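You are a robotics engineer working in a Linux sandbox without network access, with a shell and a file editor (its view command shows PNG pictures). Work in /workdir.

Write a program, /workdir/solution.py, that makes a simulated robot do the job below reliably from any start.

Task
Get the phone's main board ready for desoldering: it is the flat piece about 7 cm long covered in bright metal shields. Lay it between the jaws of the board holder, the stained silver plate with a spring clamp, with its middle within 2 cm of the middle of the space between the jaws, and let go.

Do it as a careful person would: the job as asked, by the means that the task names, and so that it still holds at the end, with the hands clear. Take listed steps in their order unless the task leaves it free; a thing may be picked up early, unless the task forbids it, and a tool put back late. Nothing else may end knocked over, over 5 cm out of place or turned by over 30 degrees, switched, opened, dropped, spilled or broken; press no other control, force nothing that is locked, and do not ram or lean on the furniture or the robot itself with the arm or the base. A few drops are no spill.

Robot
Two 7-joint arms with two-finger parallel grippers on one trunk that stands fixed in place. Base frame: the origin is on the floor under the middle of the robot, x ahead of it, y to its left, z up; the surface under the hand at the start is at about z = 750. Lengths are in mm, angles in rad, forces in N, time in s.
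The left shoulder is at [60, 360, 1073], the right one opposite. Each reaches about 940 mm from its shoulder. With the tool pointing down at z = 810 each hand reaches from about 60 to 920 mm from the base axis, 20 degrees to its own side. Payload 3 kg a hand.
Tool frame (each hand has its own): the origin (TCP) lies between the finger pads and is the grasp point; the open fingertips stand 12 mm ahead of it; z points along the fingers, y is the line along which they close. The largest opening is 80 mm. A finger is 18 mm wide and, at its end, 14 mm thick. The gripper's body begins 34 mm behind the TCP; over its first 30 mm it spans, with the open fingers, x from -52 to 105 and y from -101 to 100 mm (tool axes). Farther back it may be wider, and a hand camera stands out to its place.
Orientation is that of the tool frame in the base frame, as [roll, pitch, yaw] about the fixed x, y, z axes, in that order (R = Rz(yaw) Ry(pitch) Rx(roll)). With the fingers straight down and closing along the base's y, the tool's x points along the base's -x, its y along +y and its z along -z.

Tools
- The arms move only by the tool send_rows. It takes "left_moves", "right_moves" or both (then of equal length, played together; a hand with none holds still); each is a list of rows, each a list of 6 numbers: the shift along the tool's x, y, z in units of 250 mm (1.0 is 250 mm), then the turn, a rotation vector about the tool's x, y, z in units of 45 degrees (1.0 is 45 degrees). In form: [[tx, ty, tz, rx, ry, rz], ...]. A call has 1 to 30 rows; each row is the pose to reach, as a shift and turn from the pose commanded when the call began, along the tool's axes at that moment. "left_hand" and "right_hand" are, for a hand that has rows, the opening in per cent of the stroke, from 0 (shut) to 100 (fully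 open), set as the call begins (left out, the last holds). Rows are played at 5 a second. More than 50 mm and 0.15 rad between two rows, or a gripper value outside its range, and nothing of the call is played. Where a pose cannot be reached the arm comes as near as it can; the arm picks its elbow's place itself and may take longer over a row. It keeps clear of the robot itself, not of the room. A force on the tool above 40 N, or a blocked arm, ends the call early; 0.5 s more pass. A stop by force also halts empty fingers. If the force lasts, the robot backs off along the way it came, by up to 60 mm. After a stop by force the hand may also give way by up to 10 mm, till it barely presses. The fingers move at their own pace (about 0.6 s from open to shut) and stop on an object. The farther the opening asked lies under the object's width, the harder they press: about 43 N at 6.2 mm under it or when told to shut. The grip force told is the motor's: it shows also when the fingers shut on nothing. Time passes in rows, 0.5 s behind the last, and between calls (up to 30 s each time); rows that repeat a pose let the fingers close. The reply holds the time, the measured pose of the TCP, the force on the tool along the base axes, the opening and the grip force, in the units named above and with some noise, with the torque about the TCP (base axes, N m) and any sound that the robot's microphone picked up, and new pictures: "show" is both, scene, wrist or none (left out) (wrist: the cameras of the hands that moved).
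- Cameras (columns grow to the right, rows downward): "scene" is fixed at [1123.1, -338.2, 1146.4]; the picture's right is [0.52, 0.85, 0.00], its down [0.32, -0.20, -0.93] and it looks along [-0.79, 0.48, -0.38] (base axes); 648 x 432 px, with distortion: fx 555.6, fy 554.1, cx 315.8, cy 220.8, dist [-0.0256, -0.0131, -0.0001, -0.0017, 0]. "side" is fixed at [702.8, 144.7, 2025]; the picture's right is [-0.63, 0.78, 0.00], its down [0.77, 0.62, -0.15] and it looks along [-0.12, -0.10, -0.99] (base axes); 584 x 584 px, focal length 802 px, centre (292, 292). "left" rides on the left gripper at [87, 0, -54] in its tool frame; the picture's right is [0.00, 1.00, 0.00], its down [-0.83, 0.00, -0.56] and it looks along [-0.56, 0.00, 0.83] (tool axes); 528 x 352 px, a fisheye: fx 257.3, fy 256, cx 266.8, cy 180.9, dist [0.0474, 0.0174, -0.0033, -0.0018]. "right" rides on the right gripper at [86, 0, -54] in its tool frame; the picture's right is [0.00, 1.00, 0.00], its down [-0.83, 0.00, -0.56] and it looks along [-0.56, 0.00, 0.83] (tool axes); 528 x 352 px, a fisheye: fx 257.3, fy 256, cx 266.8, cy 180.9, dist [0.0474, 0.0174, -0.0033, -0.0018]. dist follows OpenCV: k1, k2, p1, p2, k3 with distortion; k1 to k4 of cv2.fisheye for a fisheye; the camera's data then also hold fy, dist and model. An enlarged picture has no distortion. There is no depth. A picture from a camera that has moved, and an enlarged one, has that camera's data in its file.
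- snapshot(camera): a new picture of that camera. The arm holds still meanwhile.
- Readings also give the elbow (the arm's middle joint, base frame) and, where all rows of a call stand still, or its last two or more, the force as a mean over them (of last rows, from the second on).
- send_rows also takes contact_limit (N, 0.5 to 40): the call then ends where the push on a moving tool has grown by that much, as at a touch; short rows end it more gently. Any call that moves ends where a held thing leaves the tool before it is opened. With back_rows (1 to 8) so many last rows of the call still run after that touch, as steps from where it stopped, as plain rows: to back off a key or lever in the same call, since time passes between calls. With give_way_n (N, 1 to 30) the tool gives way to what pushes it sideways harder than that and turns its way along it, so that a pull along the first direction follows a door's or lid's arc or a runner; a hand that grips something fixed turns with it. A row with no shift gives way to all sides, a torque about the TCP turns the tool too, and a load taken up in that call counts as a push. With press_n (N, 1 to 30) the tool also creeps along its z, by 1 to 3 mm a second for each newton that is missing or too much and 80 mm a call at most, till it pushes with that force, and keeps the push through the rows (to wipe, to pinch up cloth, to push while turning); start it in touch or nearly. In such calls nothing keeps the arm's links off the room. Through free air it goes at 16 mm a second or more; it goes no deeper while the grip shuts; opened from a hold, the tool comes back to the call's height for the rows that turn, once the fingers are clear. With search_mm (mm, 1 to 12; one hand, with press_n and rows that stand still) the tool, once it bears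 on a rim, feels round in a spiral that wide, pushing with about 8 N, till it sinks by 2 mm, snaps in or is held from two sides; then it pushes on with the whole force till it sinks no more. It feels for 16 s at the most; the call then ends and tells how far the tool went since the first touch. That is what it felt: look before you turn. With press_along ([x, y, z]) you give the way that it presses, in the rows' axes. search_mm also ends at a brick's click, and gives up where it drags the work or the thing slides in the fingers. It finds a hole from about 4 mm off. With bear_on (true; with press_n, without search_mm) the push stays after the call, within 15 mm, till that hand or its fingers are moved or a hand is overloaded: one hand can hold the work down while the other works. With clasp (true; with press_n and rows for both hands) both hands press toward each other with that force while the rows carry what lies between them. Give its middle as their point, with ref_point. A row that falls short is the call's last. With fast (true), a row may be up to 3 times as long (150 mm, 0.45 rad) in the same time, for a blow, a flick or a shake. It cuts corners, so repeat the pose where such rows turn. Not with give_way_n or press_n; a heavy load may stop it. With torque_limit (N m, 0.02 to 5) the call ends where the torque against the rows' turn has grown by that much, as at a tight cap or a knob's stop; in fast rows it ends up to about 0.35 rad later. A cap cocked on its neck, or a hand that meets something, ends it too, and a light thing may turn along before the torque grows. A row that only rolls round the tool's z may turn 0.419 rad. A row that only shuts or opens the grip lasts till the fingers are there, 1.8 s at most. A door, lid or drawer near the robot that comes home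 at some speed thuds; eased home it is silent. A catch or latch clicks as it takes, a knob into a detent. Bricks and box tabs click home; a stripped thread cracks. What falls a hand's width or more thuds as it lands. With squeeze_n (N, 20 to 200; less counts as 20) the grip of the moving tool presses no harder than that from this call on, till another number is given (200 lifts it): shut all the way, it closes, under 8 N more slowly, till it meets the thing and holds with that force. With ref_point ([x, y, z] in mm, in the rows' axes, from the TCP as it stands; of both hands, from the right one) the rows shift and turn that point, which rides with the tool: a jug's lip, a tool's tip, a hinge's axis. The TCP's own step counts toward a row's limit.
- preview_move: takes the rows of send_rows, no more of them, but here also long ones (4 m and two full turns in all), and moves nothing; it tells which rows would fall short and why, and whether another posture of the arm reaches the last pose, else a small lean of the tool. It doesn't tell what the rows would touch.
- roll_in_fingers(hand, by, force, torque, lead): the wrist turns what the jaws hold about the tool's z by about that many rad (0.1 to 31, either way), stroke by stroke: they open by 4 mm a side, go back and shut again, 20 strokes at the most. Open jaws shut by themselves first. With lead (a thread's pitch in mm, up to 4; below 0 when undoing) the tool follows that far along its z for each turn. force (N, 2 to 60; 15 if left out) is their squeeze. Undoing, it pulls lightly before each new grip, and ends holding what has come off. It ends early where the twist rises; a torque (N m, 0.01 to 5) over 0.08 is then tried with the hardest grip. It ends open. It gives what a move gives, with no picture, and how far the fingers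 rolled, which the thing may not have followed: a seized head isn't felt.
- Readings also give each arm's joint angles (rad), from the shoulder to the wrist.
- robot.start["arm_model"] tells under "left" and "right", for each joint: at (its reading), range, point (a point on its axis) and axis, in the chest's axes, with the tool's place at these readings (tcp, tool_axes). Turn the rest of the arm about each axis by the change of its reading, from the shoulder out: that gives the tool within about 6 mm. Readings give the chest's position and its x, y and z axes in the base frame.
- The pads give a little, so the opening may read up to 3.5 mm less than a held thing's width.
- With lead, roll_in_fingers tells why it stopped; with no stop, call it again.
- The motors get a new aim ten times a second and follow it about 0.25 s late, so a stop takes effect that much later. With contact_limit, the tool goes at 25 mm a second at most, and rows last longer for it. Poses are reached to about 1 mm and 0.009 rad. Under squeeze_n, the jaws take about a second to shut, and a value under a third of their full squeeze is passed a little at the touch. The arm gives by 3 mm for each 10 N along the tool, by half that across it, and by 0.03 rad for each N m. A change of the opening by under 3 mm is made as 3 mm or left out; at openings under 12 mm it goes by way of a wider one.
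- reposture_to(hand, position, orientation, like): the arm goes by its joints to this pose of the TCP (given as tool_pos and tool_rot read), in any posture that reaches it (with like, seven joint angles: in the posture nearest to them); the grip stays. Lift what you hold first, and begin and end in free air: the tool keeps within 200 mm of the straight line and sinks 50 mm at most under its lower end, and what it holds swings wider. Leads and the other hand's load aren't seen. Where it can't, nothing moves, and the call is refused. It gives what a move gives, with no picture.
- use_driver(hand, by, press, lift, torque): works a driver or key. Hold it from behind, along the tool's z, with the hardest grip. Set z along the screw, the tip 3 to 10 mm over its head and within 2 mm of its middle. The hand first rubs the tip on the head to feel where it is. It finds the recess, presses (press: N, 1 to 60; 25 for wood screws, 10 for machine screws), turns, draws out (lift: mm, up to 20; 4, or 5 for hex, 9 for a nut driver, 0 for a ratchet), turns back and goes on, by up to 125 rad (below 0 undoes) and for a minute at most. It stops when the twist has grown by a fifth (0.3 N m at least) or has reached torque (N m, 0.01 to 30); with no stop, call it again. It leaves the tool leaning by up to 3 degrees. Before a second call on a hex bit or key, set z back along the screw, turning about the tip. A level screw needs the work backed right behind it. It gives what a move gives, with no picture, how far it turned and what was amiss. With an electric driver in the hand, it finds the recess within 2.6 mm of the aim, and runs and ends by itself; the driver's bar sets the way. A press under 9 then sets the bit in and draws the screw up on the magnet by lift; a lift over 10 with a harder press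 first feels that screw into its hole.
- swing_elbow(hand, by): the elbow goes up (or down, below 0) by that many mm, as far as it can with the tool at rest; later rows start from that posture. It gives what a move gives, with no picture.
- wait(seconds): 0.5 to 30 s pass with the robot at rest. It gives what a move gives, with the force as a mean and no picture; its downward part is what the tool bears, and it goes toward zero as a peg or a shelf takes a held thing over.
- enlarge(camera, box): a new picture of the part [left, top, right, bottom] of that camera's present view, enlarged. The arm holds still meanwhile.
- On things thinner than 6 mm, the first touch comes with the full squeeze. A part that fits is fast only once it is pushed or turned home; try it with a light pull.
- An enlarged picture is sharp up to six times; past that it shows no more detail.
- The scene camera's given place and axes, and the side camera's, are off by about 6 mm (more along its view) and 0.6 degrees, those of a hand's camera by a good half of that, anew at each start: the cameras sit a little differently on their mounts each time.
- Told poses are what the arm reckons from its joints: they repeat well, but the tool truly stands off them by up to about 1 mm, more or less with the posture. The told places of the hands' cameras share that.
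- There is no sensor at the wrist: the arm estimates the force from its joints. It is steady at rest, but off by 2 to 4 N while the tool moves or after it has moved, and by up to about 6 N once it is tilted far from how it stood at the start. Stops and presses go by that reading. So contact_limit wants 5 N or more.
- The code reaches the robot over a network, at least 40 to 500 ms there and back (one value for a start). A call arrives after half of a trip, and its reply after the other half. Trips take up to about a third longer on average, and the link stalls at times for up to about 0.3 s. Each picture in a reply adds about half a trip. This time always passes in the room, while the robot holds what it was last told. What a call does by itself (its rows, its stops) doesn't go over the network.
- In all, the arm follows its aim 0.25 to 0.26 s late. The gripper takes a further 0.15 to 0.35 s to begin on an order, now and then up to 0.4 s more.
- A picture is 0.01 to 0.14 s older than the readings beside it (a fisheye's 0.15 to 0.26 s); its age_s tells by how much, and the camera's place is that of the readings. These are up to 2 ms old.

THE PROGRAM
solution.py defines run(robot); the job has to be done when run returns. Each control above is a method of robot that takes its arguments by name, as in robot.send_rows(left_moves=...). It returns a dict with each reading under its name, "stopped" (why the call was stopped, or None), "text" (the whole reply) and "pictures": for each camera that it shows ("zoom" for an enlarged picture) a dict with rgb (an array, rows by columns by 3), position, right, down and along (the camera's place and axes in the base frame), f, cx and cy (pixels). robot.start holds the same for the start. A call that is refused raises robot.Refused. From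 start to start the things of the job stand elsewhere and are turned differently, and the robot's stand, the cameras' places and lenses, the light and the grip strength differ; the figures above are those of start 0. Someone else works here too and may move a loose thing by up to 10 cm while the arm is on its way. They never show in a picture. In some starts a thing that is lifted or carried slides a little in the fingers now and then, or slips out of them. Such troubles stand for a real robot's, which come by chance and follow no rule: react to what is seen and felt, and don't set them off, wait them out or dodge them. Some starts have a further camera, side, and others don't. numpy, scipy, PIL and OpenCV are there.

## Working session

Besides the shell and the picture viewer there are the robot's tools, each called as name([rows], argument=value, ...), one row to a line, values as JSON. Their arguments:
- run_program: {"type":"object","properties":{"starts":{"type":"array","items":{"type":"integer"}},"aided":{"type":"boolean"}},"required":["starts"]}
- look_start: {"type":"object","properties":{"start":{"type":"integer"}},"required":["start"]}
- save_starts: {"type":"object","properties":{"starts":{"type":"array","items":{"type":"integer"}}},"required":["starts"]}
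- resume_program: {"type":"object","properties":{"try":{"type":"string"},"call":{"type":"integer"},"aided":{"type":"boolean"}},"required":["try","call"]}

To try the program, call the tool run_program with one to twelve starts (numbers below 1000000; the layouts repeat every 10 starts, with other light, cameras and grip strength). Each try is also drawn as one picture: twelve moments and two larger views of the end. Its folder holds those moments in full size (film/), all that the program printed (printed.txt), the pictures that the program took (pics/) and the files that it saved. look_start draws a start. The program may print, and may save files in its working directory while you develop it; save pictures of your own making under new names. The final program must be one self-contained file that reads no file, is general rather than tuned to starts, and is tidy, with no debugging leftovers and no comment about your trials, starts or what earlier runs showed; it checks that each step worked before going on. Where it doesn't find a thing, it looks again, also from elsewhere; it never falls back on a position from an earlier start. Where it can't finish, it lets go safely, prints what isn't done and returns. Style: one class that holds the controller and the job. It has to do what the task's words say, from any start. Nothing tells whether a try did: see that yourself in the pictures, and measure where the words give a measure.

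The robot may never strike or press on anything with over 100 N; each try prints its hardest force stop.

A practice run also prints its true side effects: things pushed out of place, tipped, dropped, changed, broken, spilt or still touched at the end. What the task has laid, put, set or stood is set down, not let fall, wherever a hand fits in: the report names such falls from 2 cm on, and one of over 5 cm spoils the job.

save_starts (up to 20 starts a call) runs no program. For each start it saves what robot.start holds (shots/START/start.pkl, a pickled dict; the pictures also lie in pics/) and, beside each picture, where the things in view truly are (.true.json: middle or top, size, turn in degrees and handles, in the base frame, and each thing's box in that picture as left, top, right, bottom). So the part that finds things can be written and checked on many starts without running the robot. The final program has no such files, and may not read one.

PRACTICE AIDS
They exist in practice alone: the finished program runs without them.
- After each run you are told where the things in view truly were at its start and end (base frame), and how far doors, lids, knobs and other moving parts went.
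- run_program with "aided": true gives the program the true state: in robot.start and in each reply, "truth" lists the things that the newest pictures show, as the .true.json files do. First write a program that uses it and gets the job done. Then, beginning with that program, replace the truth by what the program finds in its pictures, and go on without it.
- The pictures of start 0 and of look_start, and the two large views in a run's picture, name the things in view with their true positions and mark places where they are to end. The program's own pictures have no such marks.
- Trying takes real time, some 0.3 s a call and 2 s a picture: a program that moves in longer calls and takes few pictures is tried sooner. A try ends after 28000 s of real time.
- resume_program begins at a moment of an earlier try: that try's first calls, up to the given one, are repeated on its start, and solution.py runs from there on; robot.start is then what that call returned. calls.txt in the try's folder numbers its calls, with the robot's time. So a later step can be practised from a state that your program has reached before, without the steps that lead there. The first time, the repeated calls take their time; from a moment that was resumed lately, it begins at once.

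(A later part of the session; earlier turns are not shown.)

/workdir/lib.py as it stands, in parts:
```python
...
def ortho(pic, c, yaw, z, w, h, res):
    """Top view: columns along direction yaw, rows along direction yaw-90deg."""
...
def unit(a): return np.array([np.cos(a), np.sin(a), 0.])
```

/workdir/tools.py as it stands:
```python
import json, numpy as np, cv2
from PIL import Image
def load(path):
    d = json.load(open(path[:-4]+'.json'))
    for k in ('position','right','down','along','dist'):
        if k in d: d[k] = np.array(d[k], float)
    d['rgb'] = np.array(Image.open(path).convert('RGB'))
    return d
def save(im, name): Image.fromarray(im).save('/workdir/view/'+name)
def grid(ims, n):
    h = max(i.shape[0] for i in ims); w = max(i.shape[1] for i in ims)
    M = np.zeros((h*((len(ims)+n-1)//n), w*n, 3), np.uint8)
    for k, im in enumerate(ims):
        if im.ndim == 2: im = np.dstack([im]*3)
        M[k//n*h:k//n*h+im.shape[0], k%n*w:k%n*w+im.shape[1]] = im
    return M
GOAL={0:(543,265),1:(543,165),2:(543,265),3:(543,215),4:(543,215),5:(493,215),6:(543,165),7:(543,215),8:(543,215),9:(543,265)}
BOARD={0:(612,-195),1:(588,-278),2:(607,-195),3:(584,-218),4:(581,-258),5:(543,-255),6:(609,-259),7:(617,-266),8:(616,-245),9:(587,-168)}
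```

```bash
cd /workdir; head -10 runs/007_start3/printed.txt | cut -c1-200; python -c "
from tools import *; from lib import *
import glob
fs=sorted(glob.glob('runs/007_start3/pics/*zoom.png'))+sorted(glob.glob('runs/006_start3/pics/*zoom.png'))
gs=sorted(glob.glob('runs/007_start3/pics/*right.png'))
save(grid([load(f)['rgb'] for f in fs+[gs[1],gs[6]]],3),'b.png')
"
```

```text
move right [540.6 208.3 799.6] -> [541.3, 208.8, 799.6] [-3.141, -0.103, -2.685] F [-0.2, -0.2, -0.9] w 38.1 None
  ## above {'centre': [538.0, 206.0, 790.0], 'yaw': -64.0, 'tilt': 6, 'foot_top_z': [785.0, 794.0]} {'centre': [569.0, 228.0, 771.0], 'now': -3.0} {'centre': [560.0, 223.0, 769.0], 'yaw': -64.0, 'tilt
move right [540.6 208.3 788.6] -> [541.1, 208.3, 789.4] [-3.141, -0.103, -2.685] F [0.7, 0.9, -0.3] w 38.1 None
  ## low {'centre': [538.0, 206.0, 779.0], 'yaw': -64.0, 'tilt': 6, 'foot_top_z': [775.0, 784.0]} {'centre': [569.0, 228.0, 771.0], 'now': -3.0} {'centre': [560.0, 223.0, 769.0], 'yaw': -64.0, 'tilt':
move right [545.5 210.7 788.6] -> [545.7, 211.2, 788.4] [-3.142, -0.105, -2.683] F [-1.9, 0.0, -0.8] w 38.1 None
  ## touch {'centre': [543.0, 209.0, 778.0], 'yaw': -64.0, 'tilt': 6, 'foot_top_z': [774.0, 783.0]} {'centre': [569.0, 228.0, 771.0], 'now': -2.7} {'centre': [560.0, 223.0, 769.0], 'yaw': -64.0, 'tilt
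move right [545.5 210.7 785.1] -> [546.0, 211.2, 786.5] [3.142, -0.101, -2.684] F [-0.4, -0.9, 0.6] w 38.1 None
  ## press {'centre': [543.0, 209.0, 776.0], 'yaw': -64.0, 'tilt': 6, 'foot_top_z': [772.0, 781.0]} {'centre': [569.0, 228.0, 771.0], 'now': -3.0} {'centre': [560.0, 223.0, 769.0], 'yaw': -64.0, 'tilt
move right [547.8 211.8 785.1] -> [547.6, 211.9, 786.3] [3.142, -0.101, -2.683] F [-1.8, -0.6, 1.8] w 38.1 None
  ## push {'centre': [545.0, 210.0, 776.0], 'yaw': -63.0, 'tilt': 6, 'foot_top_z': [772.0, 781.0]} {'centre': [570.0, 228.0, 771.0], 'now': -1.4} {'centre': [560.0, 223.0, 769.0], 'yaw': -64.0, 'tilt'
```

View /workdir/view/b.png

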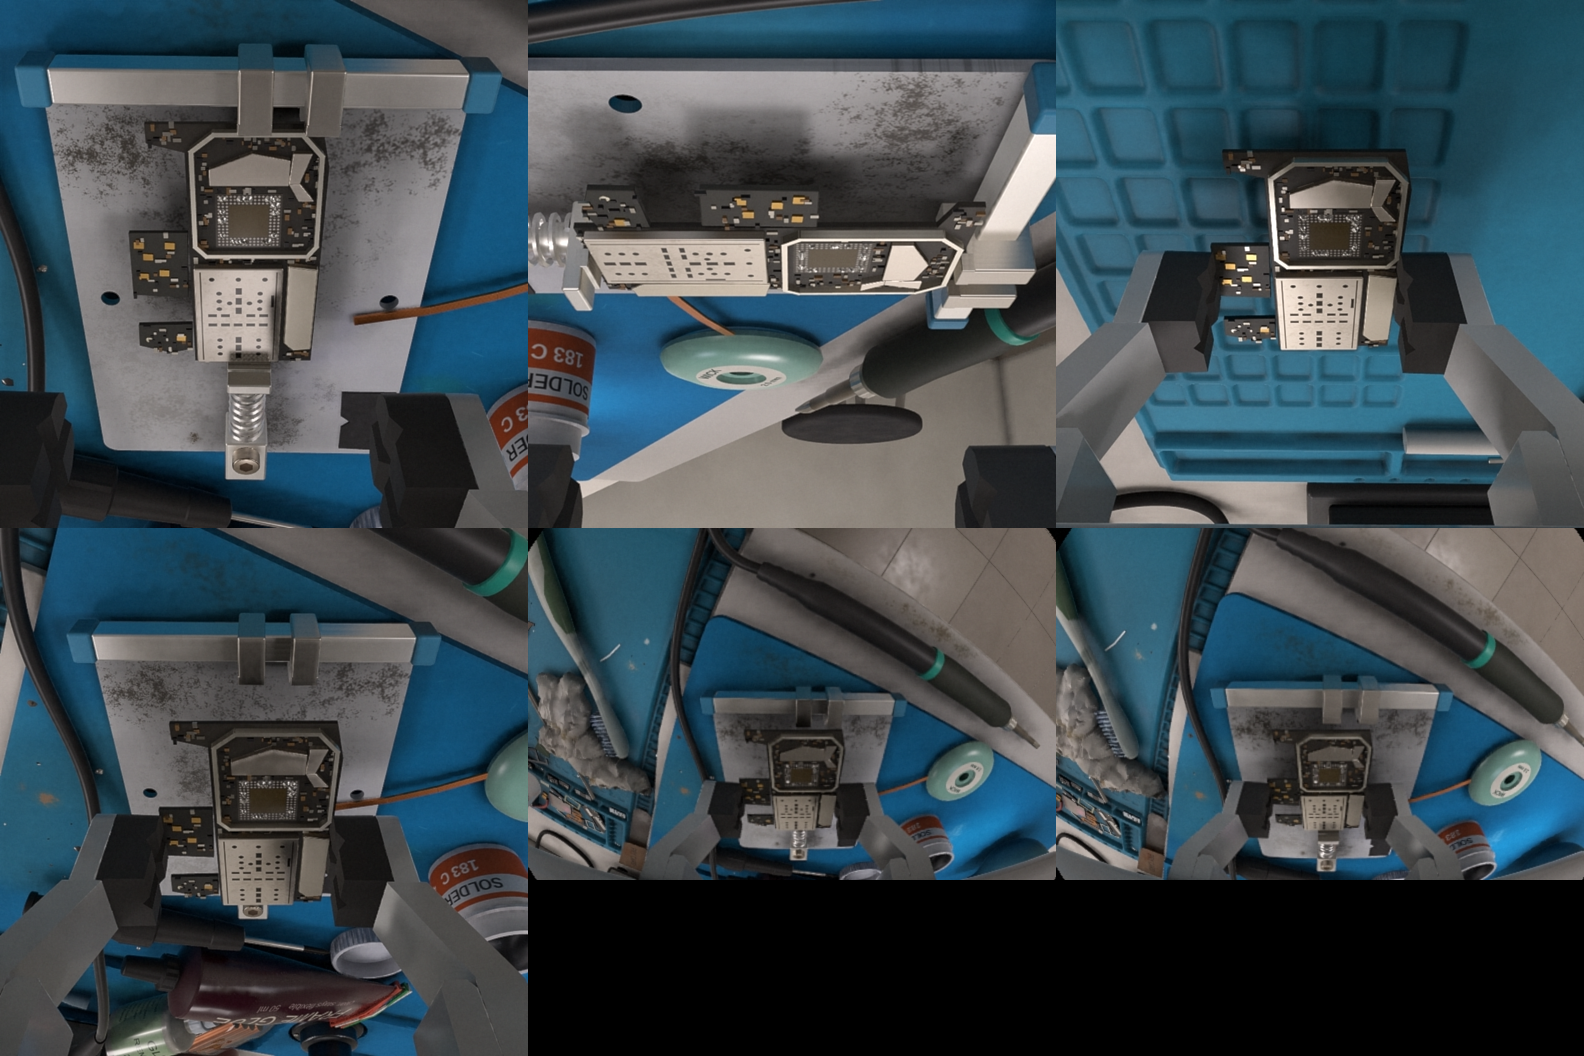

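```bash
cd /workdir; cat > bm.py <<'EOF'
from tools import *; from lib import *
pics=[load(f'runs/003_start1/pics/{n}_zoom.png') for n in ('003','005','008')]
res=0.05
def O(p,z,c=(588,-278)): return cv2.cvtColor(ortho(p,c,0,z,80,56,res),cv2.COLOR_RGB2GRAY).astype(np.float32)
regions={'shield':(10,32,-6,11),'chip':(-12,0,0,11),'tab':(-3,12,-19,-9),'foil':(-23,-12,-2,18),'tab3':(22,31,-19,-9)}
for name,(x0,x1,y0,y1) in regions.items():
    out=[]
    for z in (753,755,757):
        A=[O(p,z) for p in pics]
        T=A[0][int((28-y1)/res):int((28-y0)/res), int((x0+40)/res):int((x1+40)/res)]
        r=[]
        for a in A[1:]:
            m=cv2.matchTemplate(a,T,cv2.TM_CCOEFF_NORMED); _,s,_,l=cv2.minMaxLoc(m)
            r.append((round(l[0]*res-40-x0,2), round(28-y1-l[1]*res,2), round(s,2)))
        out.append(r)
    print(name,out)
EOF
python bm.py
```

```text
shield [[(-4.45, -0.15, 0.81), (0.7, -0.6, 0.96)], [(-2.55, -0.2, 0.83), (0.1, -0.55, 0.97)], [(-0.7, -0.2, 0.81), (-0.55, -0.55, 0.97)]]
chip [[(-2.5, -0.2, 0.74), (0.45, -0.6, 0.92)], [(-0.75, -0.2, 0.82), (-0.25, -0.55, 0.93)], [(0.95, -0.15, 0.53), (-0.95, -0.55, 0.95)]]
tab [[(-3.0, -0.05, 0.82), (0.4, -0.5, 0.98)], [(-1.2, -0.1, 0.92), (-0.2, -0.5, 0.98)], [(0.6, -0.1, 0.88), (-0.85, -0.5, 0.98)]]
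foil [[(-3.25, -0.25, 0.92), (0.85, -0.65, 0.95)], [(-1.55, -0.2, 0.91), (0.15, -0.6, 0.95)], [(0.2, -0.15, 0.83), (-0.6, -0.5, 0.93)]]
tab3 [[(-3.0, -0.05, 0.82), (0.15, -0.45, 0.99)], [(-1.25, -0.1, 0.89), (-0.4, -0.5, 0.98)], [(0.55, -0.15, 0.87), (-1.0, -0.5, 0.97)]]
```

```bash
cd /workdir; cat > bm.py <<'EOF'
from tools import *; from lib import *
p=load('runs/003_start1/pics/005_zoom.png'); print(p['position'],p['f'])
res=0.045
ims=[]
for z in (755.6,757.6):
    im=ortho(p,(589.0,-277.0),0,z,72,46,res); im=(255*(im/255.)**0.7).astype(np.uint8)
    h,w=im.shape[:2]
    for x in range(-34,35,2):
        c=int(round(x/res+(w-1)/2)); cv2.putText(im,str(x),(c-8,14),0,.4,(255,255,0))
        for y in range(-22,23,2): cv2.circle(im,(c,int(round((h-1)/2-y/res))),1,(255,0,0),-1)
    for y in range(-22,23,2): cv2.putText(im,str(y),(2,int((h-1)/2-y/res)+4),0,.4,(255,255,0))
    ims.append(im)
save(ims[0],'b.png'); save(ims[1],'h.png')
EOF
python bm.py
```

```text
[ 571.5 -277.6  851.5] 464.2
```

View /workdir/view/b.png

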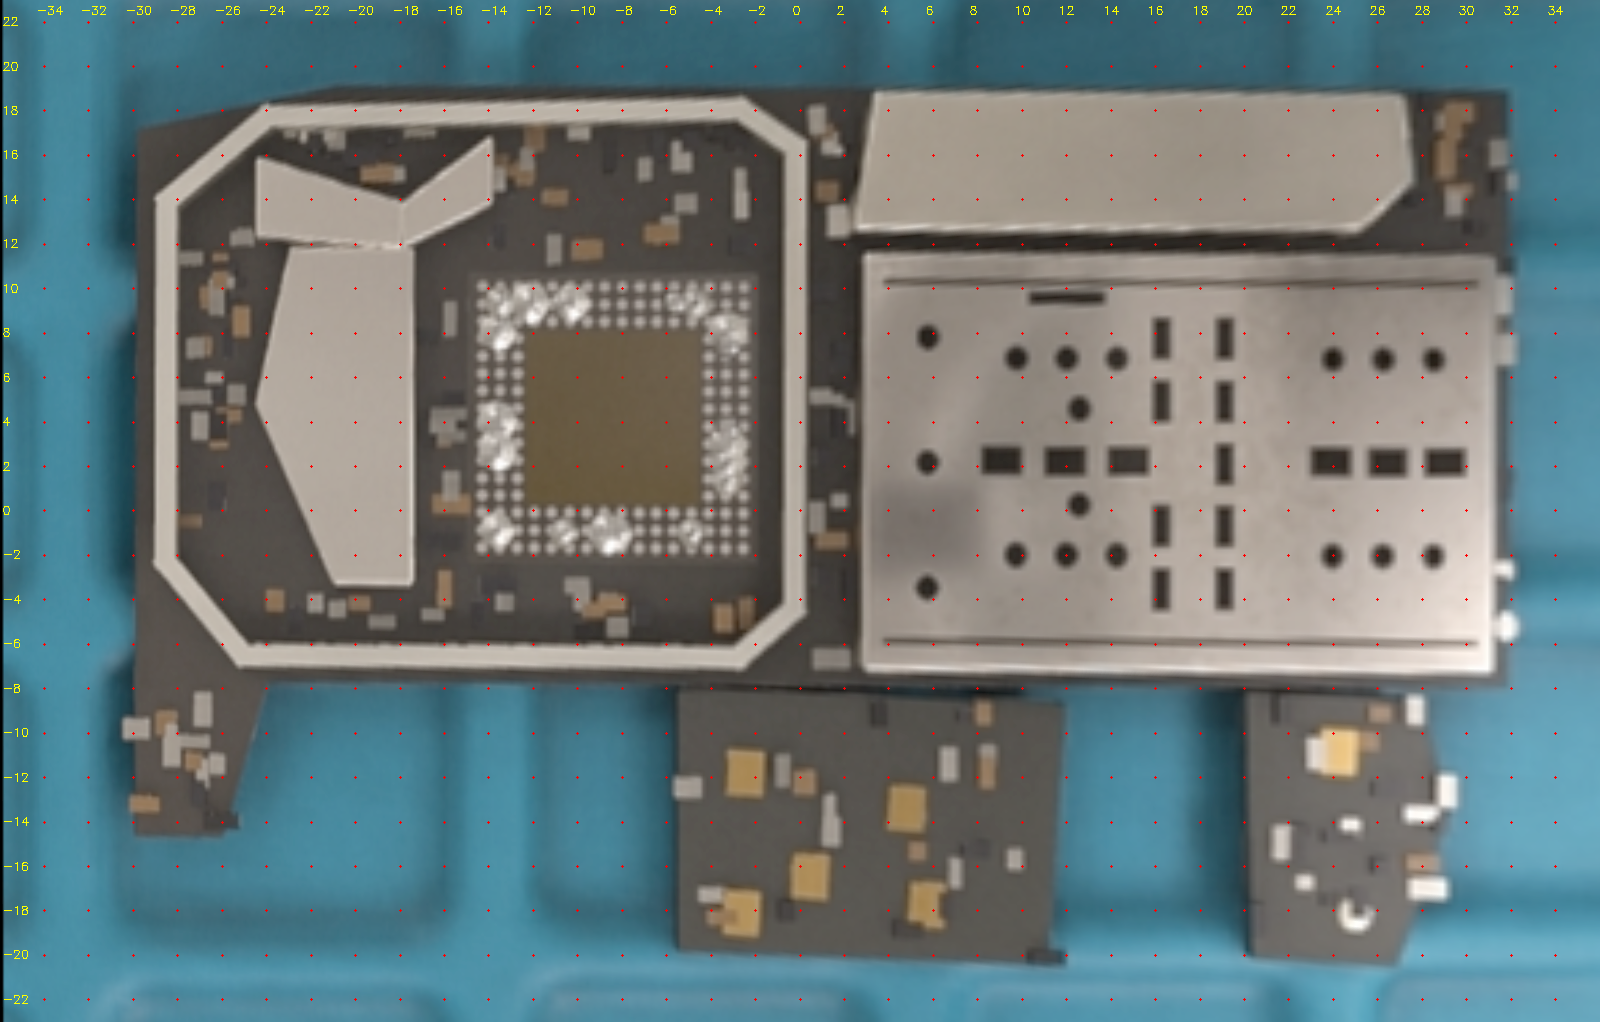

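View /workdir/view/h.png

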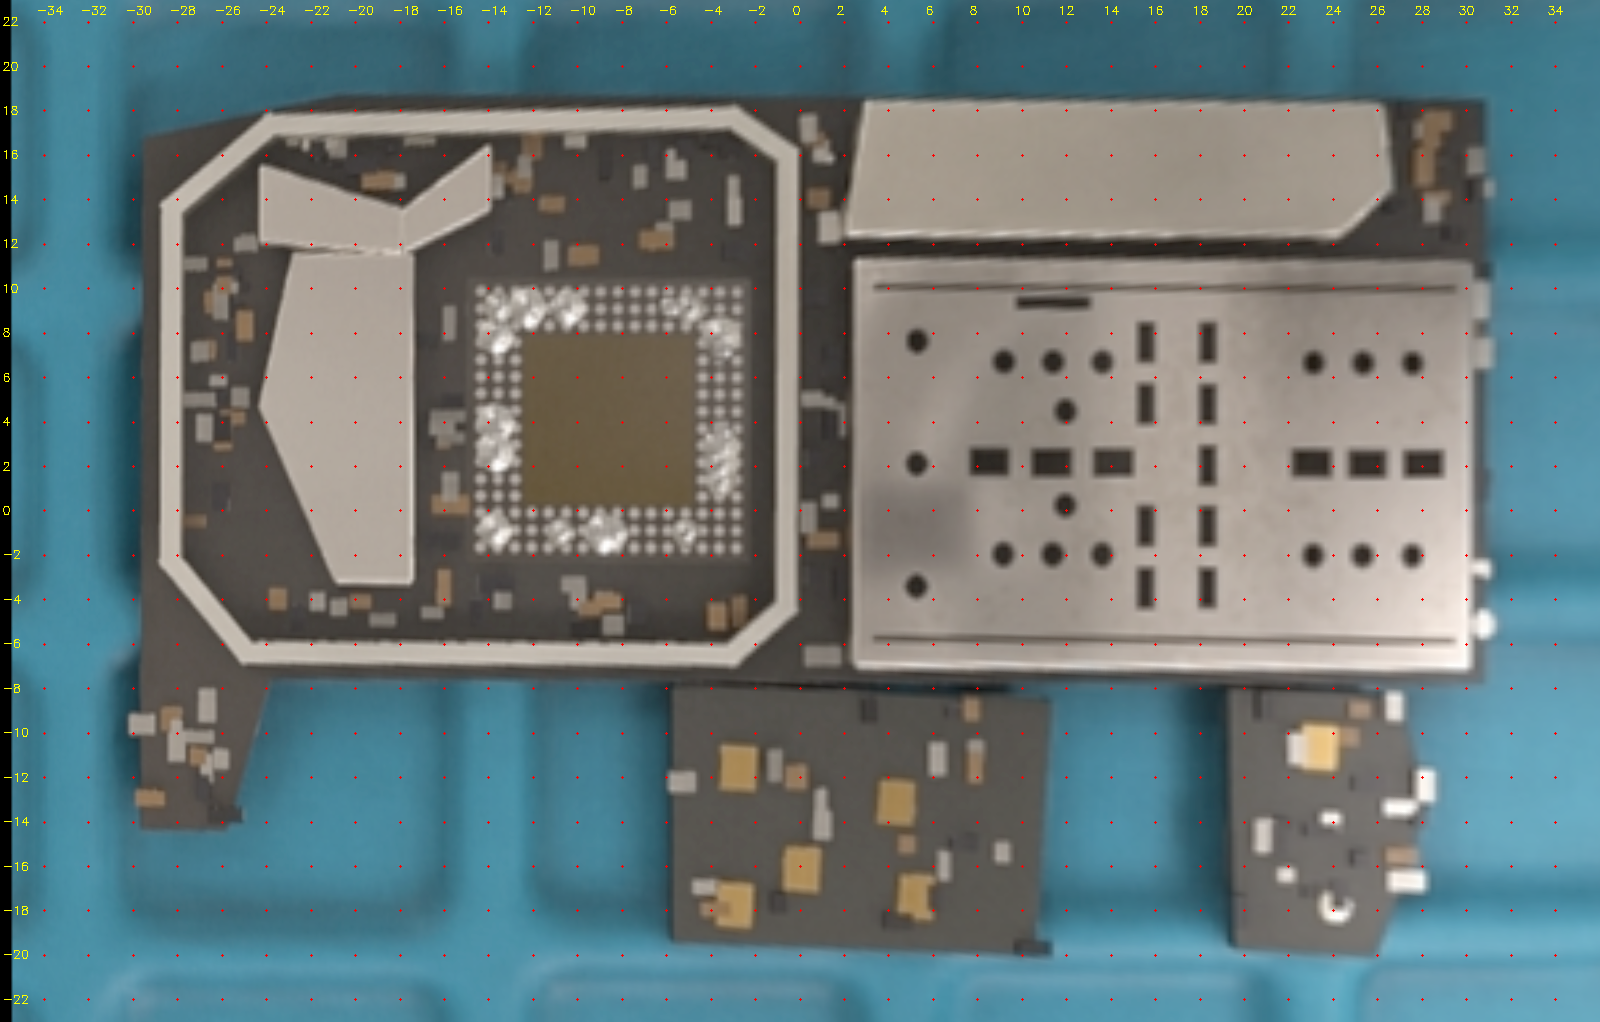

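```bash
cd /workdir; cat > hm.py <<'EOF'
from tools import *; from lib import *
import pickle
Q=pickle.load(open('Q.pkl','rb'))
g=np.array([543,165,0.]); yaw=np.radians(26); ax=unit(yaw)
def gridded(p,z,cx,w,h,res):
    im=ortho(p,g+ax*cx,yaw,z,w,h,res); H,W=im.shape[:2]
    for x in range(-50,96,5):
        c=int(round((x-cx)/res+(W-1)/2)); cv2.putText(im,str(x),(c-8,12),0,.4,(255,255,0))
        for y in range(-45,46,5): cv2.circle(im,(c,int(round((H-1)/2-y/res))),1,(255,0,0),-1)
    for y in range(-45,46,5): cv2.putText(im,str(y),(2,int((H-1)/2-y/res)+4),0,.4,(255,255,0))
    return im
save(gridded(Q[0],764.8,20,140,100,0.1),'b.png')
save(grid([gridded(Q[k],z,-34,30,100,0.1) for z in (771.5,776.7) for k in (0,1,2)],6),'h.png')
print([ (q['position']-g)@np.array([ax,unit(yaw+np.pi/2),[0,0,1]]).T for q in Q])
EOF
python hm.py
```

```text
[array([-8.65519502e+01, -1.82428018e-02,  8.69358505e+02]), array([-69.9472553 , -78.04818566, 885.05800749]), array([  1.44335106, -86.13788347, 859.65691117]), array([   2.13641859, -119.90199985,  845.38772451]), array([   1.50092051, -123.36015035,  824.17125099])]
```

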